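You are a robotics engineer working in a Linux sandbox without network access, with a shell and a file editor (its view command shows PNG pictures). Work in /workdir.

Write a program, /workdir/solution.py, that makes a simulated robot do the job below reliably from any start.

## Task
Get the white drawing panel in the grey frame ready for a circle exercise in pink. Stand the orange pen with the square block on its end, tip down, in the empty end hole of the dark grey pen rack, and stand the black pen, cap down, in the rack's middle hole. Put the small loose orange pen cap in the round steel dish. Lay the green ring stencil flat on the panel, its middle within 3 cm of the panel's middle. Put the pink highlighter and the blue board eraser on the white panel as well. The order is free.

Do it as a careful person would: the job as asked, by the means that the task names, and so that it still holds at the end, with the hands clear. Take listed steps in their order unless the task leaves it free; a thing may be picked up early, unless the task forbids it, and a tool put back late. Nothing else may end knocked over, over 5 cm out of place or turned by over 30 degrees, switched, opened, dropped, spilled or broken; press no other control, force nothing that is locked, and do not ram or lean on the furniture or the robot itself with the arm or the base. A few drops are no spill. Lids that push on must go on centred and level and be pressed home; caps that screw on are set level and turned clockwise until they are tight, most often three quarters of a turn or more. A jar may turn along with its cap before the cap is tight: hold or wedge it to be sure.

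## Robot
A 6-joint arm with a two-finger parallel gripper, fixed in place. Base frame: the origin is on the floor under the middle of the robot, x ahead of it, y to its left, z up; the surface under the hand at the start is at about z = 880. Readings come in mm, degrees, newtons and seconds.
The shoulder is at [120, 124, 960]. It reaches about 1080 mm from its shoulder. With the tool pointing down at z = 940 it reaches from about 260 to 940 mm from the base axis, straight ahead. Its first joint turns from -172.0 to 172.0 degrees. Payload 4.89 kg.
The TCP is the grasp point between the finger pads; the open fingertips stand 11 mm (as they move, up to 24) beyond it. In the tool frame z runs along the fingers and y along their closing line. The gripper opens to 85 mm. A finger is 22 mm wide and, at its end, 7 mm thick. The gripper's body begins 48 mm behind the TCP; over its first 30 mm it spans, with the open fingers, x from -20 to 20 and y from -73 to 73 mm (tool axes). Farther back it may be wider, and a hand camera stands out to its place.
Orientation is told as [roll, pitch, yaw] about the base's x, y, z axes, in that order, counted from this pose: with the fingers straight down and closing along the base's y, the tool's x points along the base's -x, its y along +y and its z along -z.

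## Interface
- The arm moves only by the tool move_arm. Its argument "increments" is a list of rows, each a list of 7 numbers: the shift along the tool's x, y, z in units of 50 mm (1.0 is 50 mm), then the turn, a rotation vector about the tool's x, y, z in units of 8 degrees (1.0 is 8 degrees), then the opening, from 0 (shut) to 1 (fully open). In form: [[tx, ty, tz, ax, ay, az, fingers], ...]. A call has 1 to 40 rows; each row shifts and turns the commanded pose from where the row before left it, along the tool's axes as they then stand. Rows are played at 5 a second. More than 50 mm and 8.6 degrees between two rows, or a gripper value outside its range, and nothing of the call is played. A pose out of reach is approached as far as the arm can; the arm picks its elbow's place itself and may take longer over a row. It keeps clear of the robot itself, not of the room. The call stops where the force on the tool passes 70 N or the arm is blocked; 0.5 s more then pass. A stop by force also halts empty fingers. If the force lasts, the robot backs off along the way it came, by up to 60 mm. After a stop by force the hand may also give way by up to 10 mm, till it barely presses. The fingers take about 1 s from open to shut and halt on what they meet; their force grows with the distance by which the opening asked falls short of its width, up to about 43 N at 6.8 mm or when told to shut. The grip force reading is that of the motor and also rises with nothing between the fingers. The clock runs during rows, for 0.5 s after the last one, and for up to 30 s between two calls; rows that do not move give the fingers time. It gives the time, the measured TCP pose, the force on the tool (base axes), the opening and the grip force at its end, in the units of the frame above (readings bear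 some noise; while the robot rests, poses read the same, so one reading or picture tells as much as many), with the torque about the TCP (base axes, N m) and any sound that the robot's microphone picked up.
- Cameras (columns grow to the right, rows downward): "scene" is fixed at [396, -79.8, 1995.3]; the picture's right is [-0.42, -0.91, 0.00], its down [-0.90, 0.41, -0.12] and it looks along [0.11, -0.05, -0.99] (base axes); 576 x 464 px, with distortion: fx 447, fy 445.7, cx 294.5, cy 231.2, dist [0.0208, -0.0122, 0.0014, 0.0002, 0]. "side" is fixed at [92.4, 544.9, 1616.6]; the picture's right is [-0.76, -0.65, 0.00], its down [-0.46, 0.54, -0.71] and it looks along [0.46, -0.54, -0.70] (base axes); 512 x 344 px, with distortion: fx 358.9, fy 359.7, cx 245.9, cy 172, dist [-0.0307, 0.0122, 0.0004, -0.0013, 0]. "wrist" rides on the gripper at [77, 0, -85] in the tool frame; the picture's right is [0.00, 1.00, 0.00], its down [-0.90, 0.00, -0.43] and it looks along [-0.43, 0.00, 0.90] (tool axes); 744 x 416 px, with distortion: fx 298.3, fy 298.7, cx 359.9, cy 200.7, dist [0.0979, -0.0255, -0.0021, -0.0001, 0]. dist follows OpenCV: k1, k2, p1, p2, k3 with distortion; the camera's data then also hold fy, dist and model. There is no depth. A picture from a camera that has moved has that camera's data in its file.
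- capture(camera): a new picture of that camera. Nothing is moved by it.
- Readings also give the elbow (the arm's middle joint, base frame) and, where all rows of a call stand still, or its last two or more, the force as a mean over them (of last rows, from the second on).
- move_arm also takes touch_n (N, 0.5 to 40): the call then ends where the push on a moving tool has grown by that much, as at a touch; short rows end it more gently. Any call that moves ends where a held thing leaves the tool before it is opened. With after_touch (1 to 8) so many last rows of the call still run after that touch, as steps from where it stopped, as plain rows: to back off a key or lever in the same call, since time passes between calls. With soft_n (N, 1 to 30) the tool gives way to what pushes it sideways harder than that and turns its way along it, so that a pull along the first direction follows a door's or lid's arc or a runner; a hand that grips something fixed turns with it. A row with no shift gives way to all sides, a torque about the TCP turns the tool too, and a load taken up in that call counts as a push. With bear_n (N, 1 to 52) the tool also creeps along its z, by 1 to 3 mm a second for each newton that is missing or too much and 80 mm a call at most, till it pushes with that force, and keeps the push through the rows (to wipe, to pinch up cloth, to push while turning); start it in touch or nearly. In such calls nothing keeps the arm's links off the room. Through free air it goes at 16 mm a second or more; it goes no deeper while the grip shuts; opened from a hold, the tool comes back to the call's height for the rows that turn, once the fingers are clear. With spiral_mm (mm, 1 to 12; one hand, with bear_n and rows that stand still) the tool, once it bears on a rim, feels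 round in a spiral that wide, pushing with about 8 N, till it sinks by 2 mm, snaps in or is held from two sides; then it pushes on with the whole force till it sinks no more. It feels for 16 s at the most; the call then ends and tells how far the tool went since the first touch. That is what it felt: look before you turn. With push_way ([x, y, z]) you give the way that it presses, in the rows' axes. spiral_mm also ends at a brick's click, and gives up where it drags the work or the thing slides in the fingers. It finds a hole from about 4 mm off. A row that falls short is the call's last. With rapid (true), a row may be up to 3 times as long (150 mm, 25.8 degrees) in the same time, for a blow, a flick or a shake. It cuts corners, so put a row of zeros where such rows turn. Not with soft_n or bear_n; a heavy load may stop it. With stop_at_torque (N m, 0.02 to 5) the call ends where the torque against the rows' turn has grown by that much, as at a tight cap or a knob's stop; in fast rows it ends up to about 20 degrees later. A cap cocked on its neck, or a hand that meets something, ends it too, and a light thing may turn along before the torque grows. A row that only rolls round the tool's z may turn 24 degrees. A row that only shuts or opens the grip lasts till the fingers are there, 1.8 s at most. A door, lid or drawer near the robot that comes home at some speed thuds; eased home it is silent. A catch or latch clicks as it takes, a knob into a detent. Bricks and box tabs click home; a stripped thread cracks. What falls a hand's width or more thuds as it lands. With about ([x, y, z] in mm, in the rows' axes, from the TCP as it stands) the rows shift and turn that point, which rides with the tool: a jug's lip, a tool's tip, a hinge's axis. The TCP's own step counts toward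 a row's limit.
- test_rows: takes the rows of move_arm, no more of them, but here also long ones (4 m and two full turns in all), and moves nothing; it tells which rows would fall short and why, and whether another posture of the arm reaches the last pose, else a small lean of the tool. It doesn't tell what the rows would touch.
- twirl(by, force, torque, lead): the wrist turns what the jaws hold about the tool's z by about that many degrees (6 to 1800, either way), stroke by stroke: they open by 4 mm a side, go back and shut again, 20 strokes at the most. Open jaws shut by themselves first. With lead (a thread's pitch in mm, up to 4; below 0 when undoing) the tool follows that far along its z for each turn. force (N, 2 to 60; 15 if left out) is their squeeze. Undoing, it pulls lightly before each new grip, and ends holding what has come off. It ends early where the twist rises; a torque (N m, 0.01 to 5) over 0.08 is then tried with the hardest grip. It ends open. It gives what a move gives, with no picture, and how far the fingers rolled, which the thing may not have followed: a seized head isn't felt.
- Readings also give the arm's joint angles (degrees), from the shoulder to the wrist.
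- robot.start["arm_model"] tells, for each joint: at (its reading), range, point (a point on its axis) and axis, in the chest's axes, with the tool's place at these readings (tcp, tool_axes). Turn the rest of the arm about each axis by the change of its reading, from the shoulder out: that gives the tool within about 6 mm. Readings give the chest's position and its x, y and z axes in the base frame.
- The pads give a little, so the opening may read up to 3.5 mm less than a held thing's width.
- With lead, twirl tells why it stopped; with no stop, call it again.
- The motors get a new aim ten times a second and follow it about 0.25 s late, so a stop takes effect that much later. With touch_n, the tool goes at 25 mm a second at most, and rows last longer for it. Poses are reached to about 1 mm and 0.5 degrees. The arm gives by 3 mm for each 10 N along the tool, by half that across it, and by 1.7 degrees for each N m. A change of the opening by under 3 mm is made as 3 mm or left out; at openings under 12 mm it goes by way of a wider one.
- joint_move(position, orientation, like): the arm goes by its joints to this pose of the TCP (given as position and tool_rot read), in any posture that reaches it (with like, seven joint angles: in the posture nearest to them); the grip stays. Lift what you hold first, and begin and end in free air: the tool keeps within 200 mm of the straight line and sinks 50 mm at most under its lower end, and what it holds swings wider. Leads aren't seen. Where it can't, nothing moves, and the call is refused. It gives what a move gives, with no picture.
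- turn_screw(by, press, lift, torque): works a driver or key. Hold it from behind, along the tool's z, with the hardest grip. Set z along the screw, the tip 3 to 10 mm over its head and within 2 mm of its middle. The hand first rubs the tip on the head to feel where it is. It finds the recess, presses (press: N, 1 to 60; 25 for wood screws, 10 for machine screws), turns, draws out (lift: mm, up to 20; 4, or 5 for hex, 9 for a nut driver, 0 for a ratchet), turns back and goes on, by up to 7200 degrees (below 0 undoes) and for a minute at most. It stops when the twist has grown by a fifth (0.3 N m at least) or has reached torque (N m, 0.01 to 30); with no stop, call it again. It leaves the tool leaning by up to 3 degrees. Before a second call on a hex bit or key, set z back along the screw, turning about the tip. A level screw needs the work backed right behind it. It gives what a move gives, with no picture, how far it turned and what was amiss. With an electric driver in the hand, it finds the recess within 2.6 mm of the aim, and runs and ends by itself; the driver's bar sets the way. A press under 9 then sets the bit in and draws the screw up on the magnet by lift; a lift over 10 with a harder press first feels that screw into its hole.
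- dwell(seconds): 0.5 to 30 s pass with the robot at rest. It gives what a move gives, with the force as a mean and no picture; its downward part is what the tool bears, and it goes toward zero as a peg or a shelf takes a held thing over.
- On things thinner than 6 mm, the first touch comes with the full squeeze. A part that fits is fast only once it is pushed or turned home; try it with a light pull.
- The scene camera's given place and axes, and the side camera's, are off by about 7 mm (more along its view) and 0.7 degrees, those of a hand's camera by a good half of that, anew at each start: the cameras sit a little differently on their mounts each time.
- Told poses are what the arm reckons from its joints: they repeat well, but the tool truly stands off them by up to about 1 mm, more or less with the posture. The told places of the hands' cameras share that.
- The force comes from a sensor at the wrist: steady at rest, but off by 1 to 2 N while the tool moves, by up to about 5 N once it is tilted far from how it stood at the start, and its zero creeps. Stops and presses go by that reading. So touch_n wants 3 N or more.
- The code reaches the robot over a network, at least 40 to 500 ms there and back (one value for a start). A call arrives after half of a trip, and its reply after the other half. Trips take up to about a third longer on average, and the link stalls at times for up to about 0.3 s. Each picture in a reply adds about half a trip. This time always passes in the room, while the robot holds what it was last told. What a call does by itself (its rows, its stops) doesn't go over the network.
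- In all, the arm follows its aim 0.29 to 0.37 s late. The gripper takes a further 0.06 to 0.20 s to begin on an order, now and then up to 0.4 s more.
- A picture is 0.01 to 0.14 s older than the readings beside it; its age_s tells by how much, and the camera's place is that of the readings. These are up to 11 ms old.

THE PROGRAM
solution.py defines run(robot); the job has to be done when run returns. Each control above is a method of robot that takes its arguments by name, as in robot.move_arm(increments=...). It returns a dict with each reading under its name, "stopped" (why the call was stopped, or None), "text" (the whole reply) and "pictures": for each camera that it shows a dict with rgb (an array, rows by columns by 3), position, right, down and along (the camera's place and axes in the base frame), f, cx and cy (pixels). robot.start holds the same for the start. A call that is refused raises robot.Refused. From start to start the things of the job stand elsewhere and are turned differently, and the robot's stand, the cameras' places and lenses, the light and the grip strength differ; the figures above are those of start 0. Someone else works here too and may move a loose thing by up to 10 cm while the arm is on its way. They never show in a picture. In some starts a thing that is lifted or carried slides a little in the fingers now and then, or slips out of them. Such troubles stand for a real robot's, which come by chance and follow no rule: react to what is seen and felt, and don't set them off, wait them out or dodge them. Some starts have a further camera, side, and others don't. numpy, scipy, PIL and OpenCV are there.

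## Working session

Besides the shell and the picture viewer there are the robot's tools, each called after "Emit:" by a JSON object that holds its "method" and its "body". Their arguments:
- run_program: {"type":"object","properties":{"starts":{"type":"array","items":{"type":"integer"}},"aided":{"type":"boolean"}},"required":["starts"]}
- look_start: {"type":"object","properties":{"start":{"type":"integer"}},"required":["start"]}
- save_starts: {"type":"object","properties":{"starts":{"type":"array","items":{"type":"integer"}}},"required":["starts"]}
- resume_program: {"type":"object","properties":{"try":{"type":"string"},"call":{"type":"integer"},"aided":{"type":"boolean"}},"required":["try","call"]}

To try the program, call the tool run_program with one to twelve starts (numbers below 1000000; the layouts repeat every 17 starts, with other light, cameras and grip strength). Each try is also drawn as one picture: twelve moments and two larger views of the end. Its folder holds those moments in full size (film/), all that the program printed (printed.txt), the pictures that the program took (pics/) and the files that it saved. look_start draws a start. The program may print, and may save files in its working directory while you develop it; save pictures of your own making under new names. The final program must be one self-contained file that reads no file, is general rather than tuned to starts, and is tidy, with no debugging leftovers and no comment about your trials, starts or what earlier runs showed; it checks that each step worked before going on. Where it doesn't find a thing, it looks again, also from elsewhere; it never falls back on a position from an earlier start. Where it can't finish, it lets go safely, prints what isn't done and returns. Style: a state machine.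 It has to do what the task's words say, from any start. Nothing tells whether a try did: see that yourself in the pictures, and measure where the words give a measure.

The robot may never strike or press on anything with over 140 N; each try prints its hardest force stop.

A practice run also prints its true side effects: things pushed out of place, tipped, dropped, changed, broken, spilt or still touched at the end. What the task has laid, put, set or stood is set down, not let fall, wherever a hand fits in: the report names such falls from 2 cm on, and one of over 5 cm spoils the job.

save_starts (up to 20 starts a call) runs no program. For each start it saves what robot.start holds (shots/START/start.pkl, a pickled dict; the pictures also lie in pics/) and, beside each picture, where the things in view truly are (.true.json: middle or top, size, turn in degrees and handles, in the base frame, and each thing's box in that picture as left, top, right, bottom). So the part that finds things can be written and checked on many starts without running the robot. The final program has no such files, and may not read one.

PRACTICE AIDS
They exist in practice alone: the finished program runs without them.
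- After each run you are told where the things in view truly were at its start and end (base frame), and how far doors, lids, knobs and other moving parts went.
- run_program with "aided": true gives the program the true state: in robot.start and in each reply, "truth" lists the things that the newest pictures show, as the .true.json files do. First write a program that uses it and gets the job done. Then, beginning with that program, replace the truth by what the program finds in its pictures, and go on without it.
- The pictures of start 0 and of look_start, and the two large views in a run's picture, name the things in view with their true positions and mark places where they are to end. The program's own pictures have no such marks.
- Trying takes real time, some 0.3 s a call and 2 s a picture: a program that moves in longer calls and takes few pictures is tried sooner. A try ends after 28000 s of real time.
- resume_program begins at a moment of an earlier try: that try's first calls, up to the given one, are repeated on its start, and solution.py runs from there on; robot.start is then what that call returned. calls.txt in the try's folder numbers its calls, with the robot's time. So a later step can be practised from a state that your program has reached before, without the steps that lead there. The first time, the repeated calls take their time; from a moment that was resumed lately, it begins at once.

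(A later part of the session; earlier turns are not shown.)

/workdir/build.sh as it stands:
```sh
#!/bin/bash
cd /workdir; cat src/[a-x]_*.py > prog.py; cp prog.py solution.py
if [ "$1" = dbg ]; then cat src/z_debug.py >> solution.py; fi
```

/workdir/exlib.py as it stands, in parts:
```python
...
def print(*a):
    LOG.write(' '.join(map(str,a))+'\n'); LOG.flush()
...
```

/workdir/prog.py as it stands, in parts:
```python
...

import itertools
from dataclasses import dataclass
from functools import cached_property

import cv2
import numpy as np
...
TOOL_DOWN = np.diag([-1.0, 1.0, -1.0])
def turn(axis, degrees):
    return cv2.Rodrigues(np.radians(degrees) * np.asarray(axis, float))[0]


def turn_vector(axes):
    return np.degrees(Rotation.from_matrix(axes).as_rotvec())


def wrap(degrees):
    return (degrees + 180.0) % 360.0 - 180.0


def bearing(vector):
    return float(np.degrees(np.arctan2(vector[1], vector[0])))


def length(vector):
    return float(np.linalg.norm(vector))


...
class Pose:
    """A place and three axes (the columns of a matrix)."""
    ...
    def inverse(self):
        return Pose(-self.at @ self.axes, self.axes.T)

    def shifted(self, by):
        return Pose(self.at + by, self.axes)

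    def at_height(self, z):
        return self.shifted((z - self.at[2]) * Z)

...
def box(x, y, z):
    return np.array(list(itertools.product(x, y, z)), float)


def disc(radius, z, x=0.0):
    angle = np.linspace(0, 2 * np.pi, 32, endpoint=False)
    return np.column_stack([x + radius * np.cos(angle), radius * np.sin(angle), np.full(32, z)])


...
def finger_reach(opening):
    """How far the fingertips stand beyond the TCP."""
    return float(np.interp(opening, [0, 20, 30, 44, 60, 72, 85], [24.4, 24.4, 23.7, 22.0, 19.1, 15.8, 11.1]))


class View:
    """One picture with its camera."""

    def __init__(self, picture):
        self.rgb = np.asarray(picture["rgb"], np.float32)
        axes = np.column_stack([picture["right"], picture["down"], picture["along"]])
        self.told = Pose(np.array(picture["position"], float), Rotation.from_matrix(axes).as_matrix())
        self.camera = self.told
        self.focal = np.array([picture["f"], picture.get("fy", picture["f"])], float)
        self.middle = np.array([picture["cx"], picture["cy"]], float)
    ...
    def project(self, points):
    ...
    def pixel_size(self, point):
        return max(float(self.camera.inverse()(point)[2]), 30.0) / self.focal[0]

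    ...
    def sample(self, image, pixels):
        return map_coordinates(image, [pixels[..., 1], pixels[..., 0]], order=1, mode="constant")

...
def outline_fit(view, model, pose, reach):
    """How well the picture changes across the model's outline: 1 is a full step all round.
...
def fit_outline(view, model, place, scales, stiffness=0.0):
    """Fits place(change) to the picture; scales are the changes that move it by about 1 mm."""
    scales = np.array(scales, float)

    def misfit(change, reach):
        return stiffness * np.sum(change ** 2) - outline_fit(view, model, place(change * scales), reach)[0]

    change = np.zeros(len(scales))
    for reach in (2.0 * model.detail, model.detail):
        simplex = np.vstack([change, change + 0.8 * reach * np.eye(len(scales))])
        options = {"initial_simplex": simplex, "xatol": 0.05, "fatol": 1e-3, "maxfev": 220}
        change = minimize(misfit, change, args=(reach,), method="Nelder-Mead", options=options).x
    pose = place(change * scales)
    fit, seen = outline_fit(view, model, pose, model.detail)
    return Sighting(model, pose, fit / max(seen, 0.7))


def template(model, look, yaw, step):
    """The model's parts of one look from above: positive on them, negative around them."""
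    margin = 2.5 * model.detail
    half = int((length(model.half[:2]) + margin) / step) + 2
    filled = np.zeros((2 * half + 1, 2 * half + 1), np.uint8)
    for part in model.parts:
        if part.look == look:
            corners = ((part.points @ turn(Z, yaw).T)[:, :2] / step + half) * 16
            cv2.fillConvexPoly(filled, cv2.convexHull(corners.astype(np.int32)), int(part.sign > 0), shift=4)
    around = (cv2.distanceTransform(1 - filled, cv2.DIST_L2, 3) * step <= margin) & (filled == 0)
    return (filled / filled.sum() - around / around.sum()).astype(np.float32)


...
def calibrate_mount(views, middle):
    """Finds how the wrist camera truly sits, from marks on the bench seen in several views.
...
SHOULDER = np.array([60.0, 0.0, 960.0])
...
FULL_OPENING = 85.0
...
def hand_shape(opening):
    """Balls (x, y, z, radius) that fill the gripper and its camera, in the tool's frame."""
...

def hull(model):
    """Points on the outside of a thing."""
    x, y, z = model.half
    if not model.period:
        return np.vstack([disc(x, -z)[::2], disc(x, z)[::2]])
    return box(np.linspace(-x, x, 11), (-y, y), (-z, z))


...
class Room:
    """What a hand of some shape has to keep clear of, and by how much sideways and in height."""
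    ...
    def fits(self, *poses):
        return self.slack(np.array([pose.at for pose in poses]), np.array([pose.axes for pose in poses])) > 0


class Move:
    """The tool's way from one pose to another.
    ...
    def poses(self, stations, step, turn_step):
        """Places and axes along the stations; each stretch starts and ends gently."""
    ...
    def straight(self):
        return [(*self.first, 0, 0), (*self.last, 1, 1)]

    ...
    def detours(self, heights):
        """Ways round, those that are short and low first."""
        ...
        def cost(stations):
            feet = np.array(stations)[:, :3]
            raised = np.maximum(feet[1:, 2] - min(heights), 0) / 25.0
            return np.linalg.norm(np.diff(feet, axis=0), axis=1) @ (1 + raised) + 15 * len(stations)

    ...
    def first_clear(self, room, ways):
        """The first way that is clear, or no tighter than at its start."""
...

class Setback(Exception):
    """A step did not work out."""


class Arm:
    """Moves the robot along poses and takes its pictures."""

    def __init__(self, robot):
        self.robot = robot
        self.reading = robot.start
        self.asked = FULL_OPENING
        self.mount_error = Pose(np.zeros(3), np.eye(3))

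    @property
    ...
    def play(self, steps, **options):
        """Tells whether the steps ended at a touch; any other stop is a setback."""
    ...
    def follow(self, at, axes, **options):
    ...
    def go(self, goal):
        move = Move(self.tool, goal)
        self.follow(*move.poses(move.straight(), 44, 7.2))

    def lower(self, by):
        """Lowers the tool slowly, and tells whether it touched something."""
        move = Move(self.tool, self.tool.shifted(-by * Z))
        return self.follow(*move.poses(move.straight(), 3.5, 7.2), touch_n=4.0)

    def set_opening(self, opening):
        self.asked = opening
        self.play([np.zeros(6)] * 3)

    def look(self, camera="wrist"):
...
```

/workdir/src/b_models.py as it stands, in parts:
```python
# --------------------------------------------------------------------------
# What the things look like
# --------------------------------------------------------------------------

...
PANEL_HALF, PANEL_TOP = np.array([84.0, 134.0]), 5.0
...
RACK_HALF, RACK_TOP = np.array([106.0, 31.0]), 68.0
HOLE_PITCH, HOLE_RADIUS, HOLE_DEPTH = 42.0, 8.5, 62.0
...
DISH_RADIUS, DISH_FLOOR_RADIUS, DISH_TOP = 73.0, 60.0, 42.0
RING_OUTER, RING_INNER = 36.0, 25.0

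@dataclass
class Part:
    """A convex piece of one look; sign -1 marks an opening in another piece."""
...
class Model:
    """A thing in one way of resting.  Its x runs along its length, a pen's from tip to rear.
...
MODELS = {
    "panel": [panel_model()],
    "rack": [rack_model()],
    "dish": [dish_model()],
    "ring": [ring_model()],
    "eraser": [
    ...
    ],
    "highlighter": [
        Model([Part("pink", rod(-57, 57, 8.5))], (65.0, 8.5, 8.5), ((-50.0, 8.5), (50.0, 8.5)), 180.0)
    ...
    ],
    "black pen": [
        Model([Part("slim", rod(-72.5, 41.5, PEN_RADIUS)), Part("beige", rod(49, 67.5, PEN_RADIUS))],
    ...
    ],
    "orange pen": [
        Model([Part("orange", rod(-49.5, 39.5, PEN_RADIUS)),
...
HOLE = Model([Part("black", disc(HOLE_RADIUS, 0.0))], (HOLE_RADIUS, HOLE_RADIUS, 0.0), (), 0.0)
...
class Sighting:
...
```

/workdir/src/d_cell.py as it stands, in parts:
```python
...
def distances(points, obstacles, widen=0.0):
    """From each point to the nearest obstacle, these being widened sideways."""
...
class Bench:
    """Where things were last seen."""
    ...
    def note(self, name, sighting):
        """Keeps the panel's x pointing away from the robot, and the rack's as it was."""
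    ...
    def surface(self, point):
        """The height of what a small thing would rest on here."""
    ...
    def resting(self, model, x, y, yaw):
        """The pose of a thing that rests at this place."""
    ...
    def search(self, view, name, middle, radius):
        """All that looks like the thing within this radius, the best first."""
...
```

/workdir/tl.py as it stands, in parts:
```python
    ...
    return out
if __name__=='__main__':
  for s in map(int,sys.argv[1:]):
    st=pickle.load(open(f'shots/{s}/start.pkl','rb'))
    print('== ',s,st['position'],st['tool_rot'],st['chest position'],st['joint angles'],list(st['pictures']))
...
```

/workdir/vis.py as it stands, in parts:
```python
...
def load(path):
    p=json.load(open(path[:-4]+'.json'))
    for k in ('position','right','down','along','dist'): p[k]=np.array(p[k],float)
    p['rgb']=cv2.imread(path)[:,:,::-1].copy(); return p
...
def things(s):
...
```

```bash
cd /workdir; cat > src/f_plan.py <<'E'
# --------------------------------------------------------------------------
# Where to look from, how to hold a thing and where to take it
# --------------------------------------------------------------------------


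@dataclass
class Handling:
    """width: between the pads.  opening: on the way down.  spots: where the pads go, in the
    thing's frame.  gaps: left under the fingertips.  lift: how high it is carried.
    squeeze: the opening that is asked for to hold it.
    """

    width: float
    opening: float
    spots: tuple
    gaps: tuple
    lift: float = 36.0
    squeeze: float = 0.0


WALL = (RING_OUTER + RING_INNER) / 2
HANDLING = {
    "cap": Handling(12.0, 36.0, ((0, 0),), (1.5, 7.5), squeeze=7.0),
    "black pen": Handling(11.2, 30.0, ((0, 0), (17, 0), (-17, 0)), (0.0,)),
    "orange pen": Handling(25.0, 42.0, ((56, 0),), (2.0, 7.5)),
    "eraser": Handling(44.0, 66.0, ((0, 0), (22, 0), (-22, 0)), (5.0, 12.0)),
    "highlighter": Handling(17.0, 36.0, ((0, 0), (20, 0), (-20, 0)), (1.5, 5.0)),
    "ring": Handling(12.0, 24.0, ((0, WALL), (0, -WALL)), (0.0,), lift=17.0),
}
HOLE_OF = {"black pen": 0, "orange pen": 2}
UPENDING_SPOT = {"black pen": (17, 0), "orange pen": (56, 0)}
HOVER, DESCENT, WITHDRAWAL = 105.0, 36.0, 95.0
HIGH_OVER_HOLE, LOW_OVER_HOLE = 42.0, 14.0


@dataclass
class Grip:
    """The tool's pose at the thing, and the thing's pose in the tool once it is held."""

    tool: Pose
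    held: Pose
    gap: float
    upends: bool

    @property
    def hover(self):
        return self.tool @ Pose(-HOVER * Z, np.eye(3))


@dataclass
class Delivery:
    """The thing's pose at the end, and the tool's poses on the way to over there."""

    goal: Pose
    way: tuple

    @property
    def upright(self):
        return self.goal.axes[2, 0] > 0.9


def leaning(yaw, pitch=0.0, roll=0.0):
    """The tool's axes; with no lean the camera trails when the tool moves along the yaw."""
    return turn(Z, yaw) @ turn(X, roll) @ turn(Y, pitch) @ TOOL_DOWN


def outward(point):
    return bearing(point - SHOULDER)


def angle_between(first, second):
    return length(turn_vector(first.axes.T @ second.axes))


class Planner:
    def __init__(self, bench, mount):
        self.bench = bench
        self.mount = mount

    def room(self, opening, sideways, above, without=(), load=()):
        shape = np.vstack([hand_shape(opening), *[(*point, 0.0) for point in load]])
        return Room(self.bench.obstacles(without), self.bench.height, shape, sideways, above)

    def travel(self, start, goal):
        """The poses of an empty hand on its way, or None."""
        room = self.room(FULL_OPENING, 20.0, 12.0)
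        move = Move(start, goal)
        heights = {start.at[2], goal.at[2], self.bench.height + 220, self.bench.height + 320}
        stations = move.first_clear(room, [move.straight()] + move.detours(heights)[:120])
        return stations and move.poses(stations, 44, 7.2)

    def viewpoints(self, point, distance, tilt, swing):
        """Tool poses from which the wrist camera sees a point, the nearest to the wish first."""
        room = self.room(FULL_OPENING, 24.0, 16.0)
        ray = self.mount((0.0, -0.15 * distance, distance))
        squint = np.degrees(np.arccos(self.mount.axes[2, 2]))
        changes = itertools.product((0, 25, -25, 50, -50, 85, -85), (0, 12, -15, 25), (0, 60, 120))
        for turned, tilted, raised in sorted(changes, key=lambda change: np.abs(change) @ (1, 3, 0.8)):
            axes = leaning(outward(point) + swing + turned, -squint - tilt - tilted)
            pose = Pose(point - axes @ ray + raised * Z, axes)
            if room.fits(pose):
                yield pose

    def grips(self, name, sighting, upends, tool):
        """The grips that can be reached, the easiest from the tool's present pose first."""
        handling, pose = HANDLING[name], sighting.pose
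        facing = outward(pose.at)
        if upends:
            options = itertools.product([pose.yaw], [45], [0], [UPENDING_SPOT[name]], handling.gaps)
        else:
            yaws = [pose.yaw, pose.yaw + 180] if sighting.model.period else facing + np.arange(-150, 151, 30)
            rolls = (0,) if name in ("ring", "cap") else (0, 10, -10, 20, -20)
            options = itertools.product(yaws, (0, 12, -12, 24, -24, 36, -36), rolls, handling.spots, handling.gaps)

        def effort(option):
            yaw, pitch, roll, spot, gap = option
            turned = angle_between(tool, Pose(tool.at, leaning(yaw, pitch, roll)))
            return abs(pitch) + 2.5 * abs(roll) + 0.8 * abs(spot[0]) + gap + (abs(wrap(yaw - facing)) + turned) / 8

        near, far = self.room(handling.opening, 4.0, 0.5, [name]), self.room(FULL_OPENING, 22.0, 14.0)
        for yaw, pitch, roll, spot, gap in sorted(options, key=effort):
            thing = pose if sighting.model.period else Pose(pose.at, turn(Z, yaw))
            axes, centre = leaning(yaw, pitch, roll), thing((*spot, 0.0))
            lowest = min((fingertips(opening) @ axes[2]).min() for opening in (handling.opening, handling.width))
            floor = self.bench.surface(centre) + gap
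            grasp = Pose(centre + axes[:, 2] * (floor - lowest - centre[2]) / axes[2, 2], axes)
            squared = Pose(thing.at, turn(turn(Z, yaw) @ X, roll) @ thing.axes)
            grip = Grip(grasp, grasp.inverse() @ squared, gap, upends)
            if near.fits(grasp, grasp.shifted(DESCENT * Z), grasp.shifted(70 * Z)) and far.fits(grip.hover):
                yield grip

    def goals(self, name, model):
        """The poses in which a thing may end, each with a cost."""
        bench, panel, yaws = self.bench, self.bench.pose("panel"), range(0, 360, 15)
        if name in HOLE_OF:
            hole, across = bench.hole(HOLE_OF[name]), bench.pose("rack").yaw + 90
            middle = hole + (model.half[0] - HOLE_DEPTH) * Z
            return [(Pose(middle, turn(Z, across + yaw) @ turn(Y, -90)), 2 * abs(wrap(2 * yaw))) for yaw in yaws]
        if name in ("cap", "ring"):
            x, y, _ = bench.pose("dish" if name == "cap" else "panel").at
            return [(bench.resting(model, x, y, panel.yaw + yaw), 0) for yaw in yaws]
        usual = 90.0 if name == "eraser" else -90.0
        return [(bench.resting(model, *panel((0, y, 0))[:2], panel.yaw + yaw), abs(y - usual))
                for y in (90, -90, 100, -100, 80, -80) for yaw in (0, 180)]

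    def resting_places(self, name, model, near):
        """Free places at the front of the bench, each with a cost; a pen can be upended from there."""
        obstacles, places = self.bench.obstacles([name]), []
        for x, y in itertools.product((-340, -300), range(-650, 300, 50)):
            point = self.bench.pose("panel")((x, y, 0))
            pose = self.bench.resting(model, point[0], point[1], outward(point))
            if distances(pose(hull(model)), obstacles).min() < 45:
                continue
            if name not in HOLE_OF or any(self.grips(name, Sighting(model, pose), True, pose)):
                places.append((pose, length(point - near)))
        return places

    def delivery(self, name, model, tool, held, goals):
        """A low way from the tool's pose to over one of the goals, or None."""
        handling, floor = HANDLING[name], self.bench.height
        carrying = self.room(handling.width, 12.0, 4.0, [name], held(hull(model)))
        releasing = self.room(handling.width + 12, 3.0, 0.5, [name])

        def effort(option):
            end = option[0] @ held.inverse()
            return option[1] + 0.3 * abs(Move(tool, end).swing) + abs(wrap(end.yaw + 180 - outward(end.at))) * 0.5

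        tried = 0
        for goal, _ in sorted(goals, key=effort):
            end, upright = goal @ held.inverse(), goal.axes[2, 0] > 0.9
            foot = held(-model.half[0] * X if upright else -model.half[2] * Z)
            height = floor + handling.lift
            arrival = floor + RACK_TOP + HIGH_OVER_HOLE if upright else \
                floor + DISH_TOP + 9 if name == "cap" else height
            over = end.shifted((arrival - end(foot)[2]) * Z)
            if not (releasing.fits(end, end @ Pose(-WITHDRAWAL * Z, np.eye(3)))
                    and carrying.fits(over, over if upright else end.shifted(12 * Z))):
                continue
            lifted = tool.shifted(max(height - tool(foot)[2], 0.0) * Z)
            move = Move(lifted, over, foot)
            stations = move.first_clear(carrying, move.detours([height + more for more in (0, 12, 30, 60, 140)]))
            if stations:
                return Delivery(goal, move.poses([(*tool(foot), 0, 0)] + stations, 44, 7.2))
            tried += 1
            if tried == 2:
                break
        return None

    def transfer(self, name, tool):
        """A grip and a delivery.  A pen that can't be upended where it lies is first laid elsewhere."""
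        sighting = self.bench.seen[name]
        model = sighting.model
        for upends in (True, False) if name in HOLE_OF else (False,):
            if name in HOLE_OF and not upends:
                goals = self.resting_places(name, model, sighting.pose.at)
            else:
                goals = self.goals(name, model)
            for grip in itertools.islice(self.grips(name, sighting, upends, tool), 8):
                delivery = self.delivery(name, model, grip.tool, grip.held, goals)
                if delivery:
                    return grip, delivery
        raise Setback("there is no clear way to move it")


E
cat > src/g_job.py <<'E'
# --------------------------------------------------------------------------
# The job
# --------------------------------------------------------------------------

TASKS = {
    "cap": "put the orange pen cap in the dish",
    "black pen": "stand the black pen in the rack's middle hole",
    "orange pen": "stand the orange pen in the rack's end hole",
    "eraser": "put the eraser on the panel",
    "highlighter": "put the highlighter on the panel",
    "ring": "lay the ring stencil in the middle of the panel",
}
MOST_TRIES = 9


class State(Enum):
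    SURVEY = auto()
    CALIBRATE = auto()
    CHOOSE = auto()
    FIND = auto()
    APPROACH = auto()
    GRASP = auto()
    CARRY = auto()
    INSERT = auto()
    SET_DOWN = auto()
    RELEASE = auto()
    RECOVER = auto()
    FINISH = auto()
    DONE = auto()


class Job:
    """Each state has a method of its name, which gives the next state or raises a Setback."""

    def __init__(self, robot):
        self.arm, self.bench = Arm(robot), Bench()
        self.scene = View(robot.start["pictures"]["scene"])
        self.planner = Planner(self.bench, self.arm.tool.inverse() @ View(robot.start["pictures"]["wrist"]).told)
        self.ready = False
        self.name = "bench"
        self.waiting, self.done, self.tries = list(TASKS), set(), Counter()
        self.handled = False
        self.grip = self.delivery = self.held = None

    def run(self):
        state = State.SURVEY
        while state is not State.DONE:
            try:
                state = getattr(self, state.name.lower())()
            except (Setback, self.arm.robot.Refused) as setback:
                print(f"{self.name}, {state.name.lower()}: {setback}")
                self.tries[self.name] += 1
                hopeless = self.tries[self.name] > MOST_TRIES + 4
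                state = State.DONE if hopeless or state is State.FINISH else State.RECOVER
        for name, task in TASKS.items():
            print("done:" if name in self.done else "NOT done:", task)

    # ---- States

    def survey(self):
        """Gets a first idea of the bench from the scene camera."""
        for side in (1, -1):
            self.step_aside(side)
            view = self.arm.look("scene")
            for name in MODELS:
                found = self.bench.search(view, name, self.scene_middle(), 850.0)
                if found and name not in self.bench.seen:
                    self.bench.note(name, found[0])
            if "panel" in self.bench.seen and "rack" in self.bench.seen:
                return State.CALIBRATE
        raise Setback("the panel and the rack are not both in sight")

    def calibrate(self):
        """Finds how the wrist camera sits, then the exact places of panel and rack."""
        middle = (self.bench.pose("panel").at + self.bench.pose("rack").at) / 2
        views = [self.look_at(middle, *wish) for wish in
                 [(330, 0, 70), (330, -18, 0), (330, 0, -70), (330, 35, 0), (470, 0, 0)]]
        calibration = calibrate_mount(views, middle)
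        if calibration is None:
            raise Setback("too few marks were seen on the bench")
        self.arm.mount_error = self.arm.mount_error @ calibration[0]
        self.bench.height = calibration[1]
        self.locate("panel")
        self.bench.orient_rack(self.locate("rack"))
        self.ready = True
        return State.CHOOSE

    def choose(self):
        """Goes through the tasks until a whole round finds nothing to do."""
        if not self.waiting and self.handled:
            self.waiting, self.handled = list(TASKS), False
        self.waiting = [name for name in self.waiting if self.tries[name] <= MOST_TRIES]
        if not self.waiting:
            return State.FINISH
        self.name = self.waiting.pop(0)
        return State.FIND

    def find(self):
        """Finds the thing and sees whether it is where it belongs."""
        self.done.discard(self.name)
        if not self.stands_in_rack():
            self.locate(self.name)
        if self.bench.in_place(self.name):
            self.done.add(self.name)
            return State.CHOOSE
        if self.tries[self.name] >= MOST_TRIES:
            return State.CHOOSE
        return State.APPROACH

    def approach(self):
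        """Hovers over the thing, and follows it if it is no longer where it was."""
        if self.name == "cap" or self.name in HOLE_OF:
            self.locate("dish" if self.name == "cap" else "rack")
        self.grip, self.delivery = self.planner.transfer(self.name, self.arm.tool)
        for _ in range(4):
            self.travel(self.grip.hover)
            if not self.bench.notice(self.arm.look(), self.name, self.bench.pose(self.name).at, 130.0):
                raise Setback("it is not where it was")
            self.grip, self.delivery = self.planner.transfer(self.name, self.arm.tool)
            hover, tool = self.grip.hover, self.arm.tool
            if length(hover.at - tool.at) < 20 and angle_between(hover, tool) < 10:
                return State.GRASP
        raise Setback("it keeps moving")

    def grasp(self):
        arm, grip, handling = self.arm, self.grip, HANDLING[self.name]
        self.handled = True
        self.tries[self.name] += 1
        arm.set_opening(handling.opening)
        arm.go(grip.tool.shifted(DESCENT * Z))
        spare = min((fingertips(handling.opening) @ grip.tool.axes[2]).min() + grip.tool.at[2]
                    - self.bench.surface(grip.tool.at), 99.0)
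        feels = grip.gap < 3.0
        touched = arm.lower(DESCENT + (spare + 6.0 if feels else 0.0))
        if touched and arm.tool.at[2] > grip.tool.at[2] - spare + 4.0:
            raise Setback("the fingers met something on their way down")
        if touched and spare > 1.0:
            arm.go(grip.tool.at_height(arm.tool.at[2] + spare))
        arm.set_opening(handling.squeeze)
        self.held = grip.held
        self.check_hold()
        return State.CARRY

    def carry(self):
        self.arm.follow(*self.delivery.way)
        self.check_hold()
        if self.name == "cap":
            self.follow_dish()
        return State.INSERT if self.delivery.upright else State.SET_DOWN

    def insert(self):
        """Sees how the pen sits in the fingers and where the hole is, then feels the pen in."""
        hole, model = self.bench.hole(HOLE_OF[self.name]), self.bench.seen[self.name].model
        ahead = turn(Z, bearing(self.arm.tool.axes[:, 2])) @ X
        for nudge in (0, 0, 3, -3, 6, -6):
            self.hold_over(hole, HIGH_OVER_HOLE)
            self.held = fit_held(self.arm.look(), model, self.arm.tool, self.held)
            self.hold_over(hole, LOW_OVER_HOLE)
            hole = fit_hole(self.arm.look(), hole)
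            self.hold_over(hole + nudge * ahead, LOW_OVER_HOLE)
            touched = self.arm.lower(LOW_OVER_HOLE + HOLE_DEPTH + 8)
            self.check_hold()
            depth = hole[2] - (self.arm.tool @ self.held)(-model.half[0] * X)[2]
            if depth > HOLE_DEPTH - (15 if touched else 0):
                return State.RELEASE
            self.arm.go(self.arm.tool.shifted((max(depth, 0) + LOW_OVER_HOLE) * Z))
        raise Setback("the pen does not go into its hole")

    def set_down(self):
        end = self.delivery.goal @ self.held.inverse()
        self.arm.lower(self.arm.tool.at[2] - end.at[2] + 8.0)
        if self.arm.tool.at[2] > end.at[2] + 20.0:
            self.arm.go(self.arm.tool.shifted(15 * Z))
            raise Setback("something is in its place")
        return State.RELEASE

    def release(self):
        self.bench.seen[self.name].pose = self.arm.tool @ self.held
        self.let_go()
        return State.FIND

    def recover(self):
        """Lays down what is still held, and brings the hand into free air."""
        if self.held is not None:
            self.arm.play([np.zeros(6)] * 2)
            sighting = self.bench.seen[self.name]
            sighting.pose = self.arm.tool @ self.held
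            if self.holding() and self.tries[self.name] <= MOST_TRIES + 1:
                places = self.planner.resting_places(self.name, sighting.model, sighting.pose.at)
                self.delivery = self.planner.delivery(self.name, sighting.model, self.arm.tool, self.held, places)
                if self.delivery:
                    return State.CARRY
            if self.holding():
                self.arm.lower(120.0)
            sighting.pose = self.bench.resting(sighting.model, *sighting.pose.at[:2], sighting.pose.yaw)
            self.let_go()
        elif self.arm.tool.at[2] < self.bench.height + 100:
            self.let_go()
        if not self.ready:
            return State.SURVEY if self.tries[self.name] < 4 else State.DONE
        return State.FIND if self.tries[self.name] <= MOST_TRIES else State.CHOOSE

    def finish(self):
        """Brings the hand clear of everything."""
        self.step_aside(0)
        return State.DONE

    # ---- Looking

    def scene_middle(self):
        camera = self.scene.camera
        return camera((0, 0, (self.bench.height - camera.at[2]) / camera.axes[2, 2]))

    def look_at(self, point, distance=320.0, tilt=0.0, swing=0.0):
        for pose in itertools.islice(self.planner.viewpoints(point, distance, tilt, swing), 4):
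            way = self.planner.travel(self.arm.tool, pose)
            if way:
                self.arm.follow(*way)
                return self.arm.look()
        raise Setback("there is no clear way to look there")

    def places_to_search(self, name):
        """Where it was last, where the scene camera sees its like, then all over the bench."""
        if name in self.bench.seen:
            last = self.bench.pose(name).at_height(self.bench.height).at
            yield last, 320.0, 0.0, 0.0
            yield last, 380.0, 20.0, 60.0
        self.step_aside(1)
        for sighting in self.bench.search(self.arm.look("scene"), name, self.scene_middle(), 850.0)[:2]:
            yield sighting.pose.at, 320.0, 0.0, 0.0
        for x, y in [(-300, 200), (-300, -150), (-300, -550), (20, -500), (20, -100)]:
            yield self.bench.pose("panel")((x, y, 0)), 460.0, 10.0, 0.0

    def locate(self, name):
        """Finds a thing in the middle of a close view, and gives that view."""
        for point, distance, tilt, swing in self.places_to_search(name):
            for _ in range(3):
                view = self.look_at(point, distance, tilt, swing)
                if not self.bench.notice(view, name, point, 0.7 * distance):
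                    break
                if distance < 400 and length((self.bench.pose(name).at - point)[:2]) < 70:
                    self.bench.refresh(view, name)
                    return view
                point, distance = self.bench.pose(name).at, min(distance, 380.0)
        self.bench.seen.pop(name, None) if name in TASKS else None
        self.tries[self.name] += 3
        raise Setback(f"the {name} is not to be seen")

    def stands_in_rack(self):
        """Looks into the rack for a pen that was last seen close to its hole."""
        if self.name not in HOLE_OF or self.name not in self.bench.seen:
            return False
        hole, sighting = self.bench.hole(HOLE_OF[self.name]), self.bench.seen[self.name]
        if length((sighting.pose.at - hole)[:2]) > 40:
            return False
        standing = fit_standing(self.look_at(hole + 30 * Z, 250.0, 50.0), sighting.model, hole)
        sighting.pose = standing or self.bench.resting(sighting.model, hole[0], hole[1], 0.0)
        return standing is not None

    def follow_dish(self):
        """Makes sure that the dish is still under the cap."""
        before = self.bench.pose("dish").at
        if length((self.delivery.goal.at - before)[:2]) > 10:
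            return
        if not self.bench.notice(self.arm.look(), "dish", before, 130.0):
            raise Setback("the dish is not where it was")
        if length(self.bench.pose("dish").at - before) > 15:
            raise Setback("the dish has been moved")

    # ---- Moving and holding

    def travel(self, goal):
        way = self.planner.travel(self.arm.tool, goal)
        if not way:
            raise Setback("there is no clear way there")
        self.arm.follow(*way)

    def step_aside(self, side):
        """Draws the arm in and swings it out of the scene camera's view; side 0 only draws it in."""
        here, ahead = outward(self.arm.tool.at), outward(self.scene_middle())
        there = ahead + 70 * side * np.copysign(1, wrap(here - ahead)) if side else here
        for index, yaw in enumerate(np.linspace(here, there, 1 + int(abs(there - here) / 45 + 0.99))):
            pose = Pose(SHOULDER + turn(Z, yaw) @ (360.0, 0.0, 280.0), leaning(yaw))
            self.travel(pose) if index == 0 else self.arm.go(pose)

    def holding(self):
        return abs(self.arm.opening - HANDLING[self.name].width) < 4.5

    def check_hold(self):
        if not self.holding():
            raise Setback(f"the fingers are {self.arm.opening:.0f} mm apart")

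    def hold_over(self, point, height):
        """Holds the pen upright with its tip over a point."""
        pen = self.arm.tool @ self.held
        hinge = np.cross(pen.axes[:, 0], Z)
        axes = turn(hinge / (length(hinge) + 1e-9), np.degrees(np.arccos(min(pen.axes[2, 0], 1.0)))) @ pen.axes
        middle = point + (height + self.bench.seen[self.name].model.half[0]) * Z
        self.arm.go(Pose(middle, axes) @ self.held.inverse())

    def let_go(self):
        """Opens a little, draws the hand back along the fingers and opens it wide."""
        self.held = None
        self.arm.set_opening(min(max(self.arm.opening + 12.0, 24.0), FULL_OPENING))
        self.arm.go(self.arm.tool @ Pose(-WITHDRAWAL * Z, np.eye(3)))
        self.arm.set_opening(FULL_OPENING)


def run(robot):
    Job(robot).run()
E
python3 - <<'E'
p='/workdir/src/a_head.py'; s=open(p).read()
s=s.replace("import itertools\nfrom dataclasses import dataclass\n","import itertools\nfrom collections import Counter\nfrom dataclasses import dataclass\nfrom enum import Enum, auto\n")
open(p,'w').write(s)
p='/workdir/src/c_vision.py'; s=open(p).read()
s=s.replace('''class View:
''','''def fingertips(opening):
    """The outer corners of the fingertips, in the tool's frame."""
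    return box((-11, 11), (-opening / 2 - 7, opening / 2 + 7), (finger_reach(opening),))


class View:
''')
s=s.replace('"maxfev": 220}','"maxfev": 80 * len(scales)}')
s=s.replace('''def template(''','''def fit_held(view, model, tool, held):
    """A pen's pose in the fingers, between which it may have slid and turned."""
    pinch = held.inverse()((0.0, 0.0, 15.0))[0] * X

    def place(change):
        hinge = Pose(pinch + change[:3], turn(Y, change[3]))
        return tool @ held @ hinge @ Pose(-pinch, np.eye(3))

    def near(slide, pivot):
        found = fit_outline(view, model, lambda change: place(change + (slide, 0, 0, pivot)),
                            (1.0, 0.5, 0.5, 0.5), stiffness=4e-4)
        return found.fit - 0.003 * (abs(slide) + abs(pivot)), found.pose

    fit, pose = near(0, 0)
    if fit < 0.6:
        fit, pose = max((near(*start) for start in itertools.product((-16, 0, 16), (-12, 0, 12))),
                        key=lambda found: found[0])
    if fit < 0.35:
        raise Setback("the pen is not seen in the fingers")
    return tool.inverse() @ pose


def fit_hole(view, hole):
    """The middle of a hole's mouth, from a place near by."""
    found = fit_outline(view, HOLE, lambda change: Pose(hole + (*change, 0.0), np.eye(3)), (1.0, 1.0))
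    if found.fit < HOLE.least_fit:
        raise Setback("the hole is not where it was")
    return found.pose.at


def fit_standing(view, model, hole):
    """The pose of a pen that stands in this hole, or None."""
    mouth = HOLE_DEPTH - model.half[0]
    parts = [Part(part.look, np.maximum(part.points, (mouth + 12, -99, -99))) for part in model.parts]

    def place(change):
        axes = turn((*change[:2], 0.0), 1.0) @ turn(Z, bearing(hole - view.camera.at)) @ turn(Y, -90)
        return Pose(hole + (*change[2:], 0.0), axes) @ Pose(-mouth * X, np.eye(3))

    visible = Model(parts, model.half, (), 0.0, detail=4.0)
    found = fit_outline(view, visible, place, (1.0, 1.0, 0.5, 0.5), stiffness=2e-4)
    return found.pose if found.fit > 0.4 else None


def template(''')
open(p,'w').write(s)
p='/workdir/src/e_arm.py'; s=open(p).read()
s=s.replace('''class Setback(Exception):
    """A step did not work out."""


''','')
a=s.index('def hull(model)'); b=s.index('@dataclass\nclass Room')
h=s[a:b]; s=s[:a]+s[b:]
open(p,'w').write(s)
p='/workdir/src/b_models.py'; s=open(p).read()
s=s.rstrip('\n')+'\n\n\n'+h
open(p,'w').write(s)
p='/workdir/src/a_head.py'; s=open(p).read()
s=s.replace('''
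# --------------------------------------------------------------------------
# Geometry''','''

class Setback(Exception):
    """A step did not work out."""


# --------------------------------------------------------------------------
# Geometry''')
s=s.rstrip('\n')+'\n\n\n'
open(p,'w').write(s)
p='/workdir/src/d_cell.py'; s=open(p).read()
s=s.rstrip('\n')+'''

    def notice(self, view, name, middle, radius):
        """Notes the thing if a close view shows it clearly."""
        found = self.search(view, name, middle, radius)
        if not found or found[0].fit < found[0].model.least_fit + 0.1:
            return False
        self.note(name, found[0])
        return True

    def refresh(self, view, besides):
        """Notes where the other loose things in a close view now are."""
        for name, sighting in list(self.seen.items()):
            pose, model = sighting.pose, sighting.model
            if name in (besides, "panel") or pose.axes[2, 0] > 0.9 or view.pixel_size(pose.at) > 1.5:
                continue
            fit, in_view = outline_fit(view, model, pose, model.detail)
            if in_view > 0.95 and fit < model.least_fit:
                self.notice(view, name, pose.at, 130.0)

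    def orient_rack(self, view):
        """Turns the rack's x toward the end hole that is empty, and so black in its middle."""
        light = [view.sample(view.light, view.project(self.hole(index) + disc(3.0, 0.0))).mean()
                 for index in (-2, 2)]
        if light[0] < light[1]:
            self.seen["rack"].pose = self.pose("rack") @ Pose(np.zeros(3), turn(Z, 180))

    def in_place(self, name):
        pose, on_panel = self.pose(name), self.pose("panel").inverse()
        if name.endswith("pen"):
            return pose.axes[2, 0] > 0.9
        if name == "cap":
            return "dish" in self.seen and length((pose.at - self.pose("dish").at)[:2]) < DISH_FLOOR_RADIUS - 4
        if name == "ring":
            return length(on_panel(pose.at)[:2]) < 18.0
        edges = on_panel(pose(hull(self.seen[name].model)))[:, :2]
        return (np.all(np.abs(edges) < PANEL_HALF + 1) and np.all(np.abs(edges.mean(axis=0)) < PANEL_HALF - 16)
                and np.linalg.norm(edges, axis=1).min() > RING_OUTER + 14)


'''
open(p,'w').write(s)
E
./build.sh; export OMP_NUM_THREADS=1 OPENBLAS_NUM_THREADS=1; cat > t_plan.py <<'E'
import pickle,sys,time,numpy as np
from prog import *
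from vis import things,load,bench as bf
from tl import truth
np.set_printoptions(precision=0,suppress=True,linewidth=200)
def setup(s):
    b=Bench(); c,R=bf(s); yaw=bearing(R[:,0]); T={}
    for k in [s%17]+[k for k in range(100,140) if k%17==s%17]: T={**things(k),**T}
    b.note('panel',Sighting(MODELS['panel'][0],Pose(c+880*Z,R)))
    def put(n,p,y): m=MODELS[n][0]; b.note(n,Sighting(m,b.resting(m,p[0],p[1],y)))
    put('rack',c+R@[-258,-324,0],yaw+90); put('cap',c+R@[-258,-5,0],0); put('black pen',c+R@[-370,-96,0],yaw); put('orange pen',c+R@[11,93,0],yaw+17)
    for n in ('dish','ring','eraser','highlighter'): put(n,*T[n])
    return b
if __name__=='__main__':
  for s in map(int,sys.argv[1:]):
    b=setup(s); st=pickle.load(open(f'shots/{s}/start.pkl','rb'))
    class R: start=st
    tool=Arm(R).tool; P=Planner(b,tool.inverse()@View(st['pictures']['wrist']).told)
    print('==',s)
    for n in ['cap','black pen','orange pen','orange pen','eraser','highlighter','ring']:
        t0=time.time()
        vp=next(P.viewpoints(b.pose(n).at,320,0,0),None); w=vp and P.travel(tool,vp)
        if not w: print('  no view',n,vp); continue
        try: g,d=P.transfer(n,vp)
        except Setback as e: print('  ',n,e,round(time.time()-t0,1)); continue
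        w2=P.travel(vp,g.hover)
        at,ax=d.way; low=min(((a+(hull(b.seen[n].model)@g.held.axes.T+g.held.at)@x.T)[:,2].min()) for a,x in zip(at[len(at)//2:][:1],ax[len(at)//2:][:1]))
        e=Rotation.from_matrix(g.tool.axes@TOOL_DOWN).as_euler('yxz',degrees=True); end=d.goal@g.held.inverse()
        print(f'   {n:12s} rows {len(w[0])}/{w2 and len(w2[0])}/{len(at)} lean {e} gap {g.gap} off {g.held.at[0]:.0f} mid {low-880:.0f} goal {b.pose("panel").inverse()(d.goal.at)} yaw {wrap(bearing(end.axes[:,1])-90-b.pose("panel").yaw):.0f} t={time.time()-t0:.1f}')
        b.seen[n].pose=d.goal; tool=end@Pose(-WITHDRAWAL*Z,np.eye(3))
E
python3 t_plan.py 0 1 8 9
```

```text
== 0
   cap          rows 7/6/15 lean [0. 0. 8.] gap 1.5 off 0 mid 36 goal [-358.  163.   14.] yaw 30 t=0.2
   black pen    rows 11/13/28 lean [45.  0. -0.] gap 0.0 off 12 mid 75 goal [-258. -324.   78.] yaw 0 t=0.6
   orange pen   rows 13/14/12 lean [ 0.  0. 17.] gap 7.5 off 56 mid 31 goal [-300.    0.    9.] yaw 10 t=0.3
   orange pen   rows 7/12/28 lean [45.  0. 10.] gap 2.0 off 37 mid 51 goal [-258. -240.   74.] yaw 0 t=0.2
   eraser       rows 7/6/14 lean [  0.   0. -15.] gap 5.0 off 0 mid 36 goal [ 0. 90. 19.] yaw 0 t=0.2
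   highlighter  rows 14/16/14 lean [-12.   0.  56.] gap 1.5 off 0 mid 36 goal [  0. -90.  14.] yaw 0 t=0.2
   ring         rows 26/6/27 lean [  0.   0. -55.] gap 0.0 off 0 mid 17 goal [0. 0. 6.] yaw 0 t=0.3
== 1
   cap          rows 13/6/13 lean [0. 0. 2.] gap 1.5 off 0 mid 36 goal [-243.  175.   14.] yaw 15 t=0.1
   black pen    rows 11/14/28 lean [45.  0. -0.] gap 0.0 off 12 mid 75 goal [-258. -324.   78.] yaw 0 t=0.4
   orange pen   rows 13/6/12 lean [-24.   0.  17.] gap 7.5 off 53 mid 31 goal [-300.    0.    9.] yaw 3 t=0.2
   orange pen   rows 6/13/27 lean [45. -0.  3.] gap 2.0 off 37 mid 45 goal [-258. -240.   74.] yaw 0 t=0.1
   eraser       rows 11/8/15 lean [-12.   0. -41.] gap 5.0 off 0 mid 36 goal [ 0. 90. 19.] yaw 0 t=0.2
   highlighter  rows 11/12/14 lean [  0.   0. -63.] gap 1.5 off 0 mid 36 goal [  0. -90.  14.] yaw 0 t=0.2
   ring         rows 26/6/33 lean [  0.   0. -56.] gap 0.0 off 0 mid 17 goal [0. 0. 6.] yaw 0 t=0.4
== 8
   cap          rows 12/5/17 lean [-12.   0.   8.] gap 1.5 off -0 mid 36 goal [-245.  315.   14.] yaw 30 t=0.3
   black pen    rows 13/13/28 lean [45.  0. -0.] gap 0.0 off 12 mid 75 goal [-258. -324.   78.] yaw 0 t=0.4
   orange pen   rows 13/14/12 lean [ 0.  0. 17.] gap 7.5 off 56 mid 31 goal [-300.    0.    9.] yaw 10 t=0.2
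   orange pen   rows 7/12/29 lean [45.  0. 10.] gap 2.0 off 37 mid 38 goal [-258. -240.   74.] yaw 0 t=0.2
   eraser       rows 12/5/18 lean [-24.   0. -22.] gap 5.0 off 0 mid 36 goal [ 0. 80. 19.] yaw 0 t=0.2
   highlighter  rows 10/11/9 lean [ 0.  0. 24.] gap 1.5 off 0 mid 36 goal [  0. -90.  14.] yaw 0 t=0.2
   ring         rows 17/6/33 lean [  0.   0. -53.] gap 0.0 off 0 mid 17 goal [0. 0. 6.] yaw 0 t=0.4
== 9
   cap          rows 12/6/16 lean [  0.   0. -42.] gap 1.5 off 0 mid 36 goal [-295.  271.   14.] yaw 30 t=0.1
   black pen    rows 12/14/28 lean [ 45.   0. -45.] gap 0.0 off 12 mid 75 goal [-258. -324.   78.] yaw 0 t=0.4
   orange pen   rows 13/7/12 lean [-12.   0. -28.] gap 7.5 off 55 mid 31 goal [-300.    0.    9.] yaw 4 t=0.2
   orange pen   rows 6/12/27 lean [ 45.   0. -41.] gap 2.0 off 37 mid 45 goal [-258. -240.   74.] yaw 0 t=0.2
   eraser       rows 9/13/18 lean [ -24.    0. -130.] gap 5.0 off 0 mid 36 goal [ 0. 80. 19.] yaw 0 t=0.3
   highlighter  rows 14/12/14 lean [  0.   0. -31.] gap 1.5 off 0 mid 36 goal [  0. -90.  14.] yaw 0 t=0.2
   ring         rows 22/6/27 lean [  0.   0. -88.] gap 0.0 off 0 mid 17 goal [0. 0. 6.] yaw 0 t=0.3
```

```bash
cd /workdir; export OMP_NUM_THREADS=1 OPENBLAS_NUM_THREADS=1; (python3 t_plan.py 2 3 4 5 6 7 > o1.txt & python3 t_plan.py 10 11 12 13 14 15 16 > o2.txt; wait); cat o1.txt o2.txt | grep -E "==|eraser|ring|no |None|Trace" | cut -c1-130
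cat > src/z_debug.py <<'E'


# ---- debugging wrapper (not part of the final program)
import time as _time, builtins as _b
_LOG = open("log.txt", "w")
_T = {"truth": [], "job": None, "n": 0}
np.set_printoptions(precision=1, suppress=True, linewidth=200)
def _log(*a):
    _LOG.write(" ".join(map(str, a)) + "\n"); _LOG.flush()
def print(*a):
    _log("PRINT", *a)
    if not str(a[0]).startswith("done"): _b.print(*a)
def _wrap(owner, name, after):
    old = getattr(owner, name) if not isinstance(owner, dict) else owner[name]
    def new(*a, **k):
        t = _time.process_time()
        try: r = old(*a, **k)
        except Setback as e:
            after(e, _time.process_time() - t, *a, **k); raise
        after(r, _time.process_time() - t, *a, **k); return r
    if isinstance(owner, dict): owner[name] = new
    else: setattr(owner, name, new)
def _play(r, t, arm, steps, **o):
    d = arm.reading
    _log(f"    mv t={d['time']} n={len(steps)} {'touch ' if o else ''}{d['position']} {d['tool_rot']} F{d['contact_force']} o={d['opening']}/{arm.asked:.0f} g={d['grasp_force']}", d["stopped"] or "", d.get("sound", "") or "")
_wrap(Arm, "play", _play)
def _look(r, t, arm, camera="wrist"):
    _T["truth"] = arm.reading.get("truth", []); _T["n"] += 1; r.n = _T["n"]
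    _log(f"   PIC {_T['n']} {camera} t={arm.reading['time']}")
_wrap(Arm, "look", _look)
_N = {"eraser": "board eraser", "ring": "circle stencil", "highlighter": "highlighter", "dish": "steel parts dish", "black pen": "worn pen", "rack": "pen rack", "orange pen": "pen", "cap": "pen cap", "panel": "drawing frame"}
def _err(name, pose):
    at = pose((4, 0, 0)) if name == "black pen" else pose.at
    c = [np.array(t["centre"]) - at for t in _T["truth"] if t["name"] == _N[name] and "centre" in t]
    return f"true-est {min(c, key=length)}" if c else ""
def _search(r, t, bench, view, name, middle, radius):
    _log(f"     search {name} r={radius:.0f} {t:.1f}s", [(round(float(s.fit), 2), s.pose.at.round().tolist(), round(s.pose.yaw)) for s in r[:3]], _err(name, r[0].pose) if r else "")
_wrap(Bench, "search", _search)
_wrap(globals(), "calibrate_mount", lambda r, t, *a: _log("   calib", r and (r[0].at, turn_vector(r[0].axes) * 10, r[1]), f"{t:.1f}s"))
def _held(r, t, view, model, tool, held):
    if isinstance(r, Exception): return
    tip = -model.half[0] * X
    _log("   held: tip moved (world)", (tool @ r)(tip) - (tool @ held)(tip), "turn", turn_vector(held.axes.T @ r.axes), "fit", np.array(outline_fit(view, model, tool @ r, 3)) * 100, _err(_T["job"].name, tool @ r), f"{t:.1f}s")
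_wrap(globals(), "fit_held", _held)
_wrap(globals(), "fit_hole", lambda r, t, view, hole: _log("   hole", r, "" if isinstance(r, Exception) else (r - hole, round(outline_fit(view, HOLE, Pose(r, np.eye(3)), 3)[0], 2))))
_old_fit = fit_outline
def fit_outline(view, model, place, scales, stiffness=0.0):
    r = _old_fit(view, model, place, scales, stiffness)
    if stiffness: _log(f"      fit {r.fit:.2f}")
    return r
_wrap(globals(), "fit_standing", lambda r, t, *a: _log("   standing", r and r.axes[:, 0] * 100))
_wrap(Planner, "transfer", lambda r, t, *a: _log(f"   plan {t:.1f}s", "" if isinstance(r, Exception) else (r[0].tool.at, r[0].tool.axes[:, 2] * 100, r[0].gap, "goal", r[1].goal.at, len(r[1].way[0]))))
for _s in State:
    if _s is not State.DONE:
        def _mk(n, old):
            def new(job):
                _T["job"] = job; _log(n.upper(), job.name); return old(job)
            return new
        setattr(Job, _s.name.lower(), _mk(_s.name, getattr(Job, _s.name.lower())))
E
./build.sh dbg
```

```text
== 2
   eraser       rows 9/6/17 lean [-12.   0. -29.] gap 5.0 off 0 mid 36 goal [ 0. 90. 19.] yaw 0 t=0.3
   ring         rows 26/6/34 lean [  0.   0. -52.] gap 0.0 off 0 mid 17 goal [0. 0. 6.] yaw 0 t=0.4
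== 3
   eraser       rows 9/11/15 lean [  0.   0. -47.] gap 5.0 off 0 mid 36 goal [ 0. 90. 19.] yaw 0 t=0.2
   ring         rows 27/6/29 lean [  0.   0. -57.] gap 0.0 off -0 mid 17 goal [0. 0. 6.] yaw 0 t=0.5
== 4
   eraser       rows 8/12/17 lean [  0.   0. -67.] gap 5.0 off 0 mid 36 goal [ 0. 90. 19.] yaw 0 t=0.2
   ring         rows 26/6/32 lean [  0.   0. -53.] gap 0.0 off 0 mid 17 goal [0. 0. 6.] yaw 0 t=0.5
== 5
   eraser       rows 10/5/16 lean [-12.   0. -15.] gap 5.0 off 0 mid 36 goal [ 0. 90. 19.] yaw 0 t=0.3
   ring         rows 28/6/30 lean [  0.   0. -62.] gap 0.0 off 0 mid 17 goal [0. 0. 6.] yaw 0 t=0.5
== 6
   eraser       rows 9/16/14 lean [ 0.  0. -7.] gap 5.0 off 0 mid 36 goal [ -0. -80.  19.] yaw 0 t=0.2
   ring         rows 27/12/26 lean [  0.   0. -90.] gap 0.0 off 0 mid 77 goal [0. 0. 6.] yaw 0 t=1.3
== 7
   eraser       rows 8/18/21 lean [   0.    0. -157.] gap 5.0 off 0 mid 36 goal [ 0. 80. 19.] yaw 0 t=0.3
   ring         rows 22/6/30 lean [  0.   0. -93.] gap 0.0 off 0 mid 29 goal [0. 0. 6.] yaw 0 t=1.0
== 10
   eraser       rows 10/19/17 lean [ 0.  0. 67.] gap 5.0 off 0 mid 36 goal [ 0. 90. 19.] yaw 0 t=0.3
   ring         rows 16/6/33 lean [  0.   0. -54.] gap 0.0 off 0 mid 17 goal [0. 0. 6.] yaw 0 t=0.6
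== 11
   eraser       rows 12/10/19 lean [-24.   0. -73.] gap 5.0 off 0 mid 36 goal [ 0. 80. 19.] yaw 0 t=0.2
   ring         rows 27/6/31 lean [  0.   0. -55.] gap 0.0 off 0 mid 29 goal [0. 0. 6.] yaw 0 t=0.6
== 12
   eraser       rows 10/18/16 lean [  0. -10.  65.] gap 5.0 off -0 mid 34 goal [ 0. 80. 19.] yaw 0 t=0.3
   ring         rows 26/6/27 lean [  0.   0. -52.] gap 0.0 off 0 mid 17 goal [0. 0. 6.] yaw 0 t=0.5
== 13
   eraser       rows 9/14/16 lean [  0.   0. -11.] gap 5.0 off 0 mid 36 goal [ 0. 80. 19.] yaw 0 t=0.3
   ring         rows 13/9/27 lean [  0.   0. -85.] gap 0.0 off 0 mid 29 goal [0. 0. 6.] yaw 0 t=0.7
== 14
   eraser       rows 9/17/20 lean [   0.   10. -138.] gap 5.0 off 0 mid 34 goal [-0. 90. 19.] yaw 0 t=0.3
   ring         rows 27/6/28 lean [  0.   0. -96.] gap 0.0 off 0 mid 17 goal [0. 0. 6.] yaw 0 t=0.5
== 15
   eraser       rows 10/9/19 lean [  0.   0. -54.] gap 5.0 off 0 mid 36 goal [ 0. 80. 19.] yaw 0 t=0.3
   ring         rows 28/6/29 lean [  0.   0. -66.] gap 0.0 off 0 mid 17 goal [0. 0. 6.] yaw 0 t=0.5
== 16
   eraser       rows 11/12/19 lean [-12.   0. -80.] gap 5.0 off 0 mid 36 goal [ 0. 90. 19.] yaw -0 t=0.3
   ring         rows 28/6/29 lean [  0.   0. -57.] gap 0.0 off 0 mid 17 goal [0. 0. 6.] yaw 0 t=0.6
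```

Emit:
{"method": "run_program", "body": {"starts": [0], "aided": true}}

```text
start 0: the program ran to its end; ended at 468 s after 191 calls; force stops 0; side effects: none; picture: runs/008_start0/film.png
truly, at the start (base frame, mm): pen middle [809.0, 167.0, 894.0], turned 107.0 degrees; pen rack first hole top [540.0, -166.0, 886.0], turned -90.0 degrees; worn pen middle [432.0, -22.0, 886.0], turned -90.0 degrees; pen cap middle [540.0, 69.0, 893.0], turned -90.0 degrees; steel parts dish middle [440.0, 237.0, 901.0], turned -44.0 degrees; circle stencil middle [397.0, -478.0, 881.0], turned 43.0 degrees; white drawing panel top [798.0, 74.0, 885.0], turned -90.0 degrees; highlighter middle [857.0, -358.0, 888.0], turned 56.0 degrees; board eraser middle [674.0, -170.0, 894.0], turned 165.0 degrees; pen middle [540.0, -208.0, 961.0], turned -86.0 degrees; pen middle [540.0, -292.0, 961.0], turned -88.0 degrees; pen rack middle [540.0, -250.0, 914.0], turned -90.0 degrees; pen middle [540.0, -334.0, 961.0], turned -93.0 degrees; pen cap middle [369.0, -23.0, 885.0], turned -90.0 degrees; white drawing panel middle [798.0, 67.0, 884.0], turned -90.0 degrees; drawing frame middle [800.0, 75.0, 883.0], turned -90.0 degrees
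truly, at the end (base frame, mm): pen middle [537.0, -166.0, 954.0], turned 91.0 degrees; pen rack first hole top [540.0, -166.0, 886.0], turned -90.0 degrees; worn pen middle [538.0, -249.0, 961.0], turned -70.0 degrees; pen cap middle [437.0, 234.0, 907.0], turned -68.0 degrees; steel parts dish middle [440.0, 237.0, 901.0], turned -44.0 degrees; circle stencil middle [814.0, 82.0, 886.0], turned 120.0 degrees; white drawing panel top [798.0, 73.0, 885.0], turned -90.0 degrees; highlighter middle [794.0, -17.0, 893.0], turned 1.0 degrees; board eraser middle [800.0, 164.0, 899.0], turned -179.0 degrees; pen middle [540.0, -208.0, 961.0], turned -86.0 degrees; pen middle [540.0, -292.0, 961.0], turned -88.0 degrees
truly, parts that move: main switch turns from 0 (shut) to 90 (open) degrees: 90 at the start, 90 to 90 on the way, 90 at the end; wavy front clamp lever turns from 0 (shut) to 90 (open) degrees: -0 at the start, -0 to -0 on the way, -0 at the end; light knob turns from 0 (shut) to 90 (open) degrees: 90 at the start, 90 to 90 on the way, 90 at the end; wavy rear clamp lever turns from 0 (shut) to 90 (open) degrees: -0 at the start, -0 to -0 on the way, -0 at the end; spiral front clamp lever turns from 0 (shut) to 90 (open) degrees: -0 at the start, -0 to -0 on the way, -0 at the end; pen drawer slides from 0 (shut) to 400 (open) mm: 0 at the start, 0 to 0 on the way, 0 at the end; spiral rear clamp lever turns from 0 (shut) to 90 (open) degrees: -0 at the start, -0 to -0 on the way, -0 at the end; wand switch slides from 0 (shut) to 8 (open) mm: 0 at the start, 0 to 0 on the way, 0 at the end
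ring, carry: stopped in row 4: the held thing left the tool; the commanded pose is now the measured one
ring, carry: stopped in row 28: the held thing left the tool; the commanded pose is now the measured one
ring, grasp: stopped in row 2: the held thing left the tool; the commanded pose is now the measured one
ring, grasp: stopped in row 1: the held thing left the tool; the commanded pose is now the measured one
```

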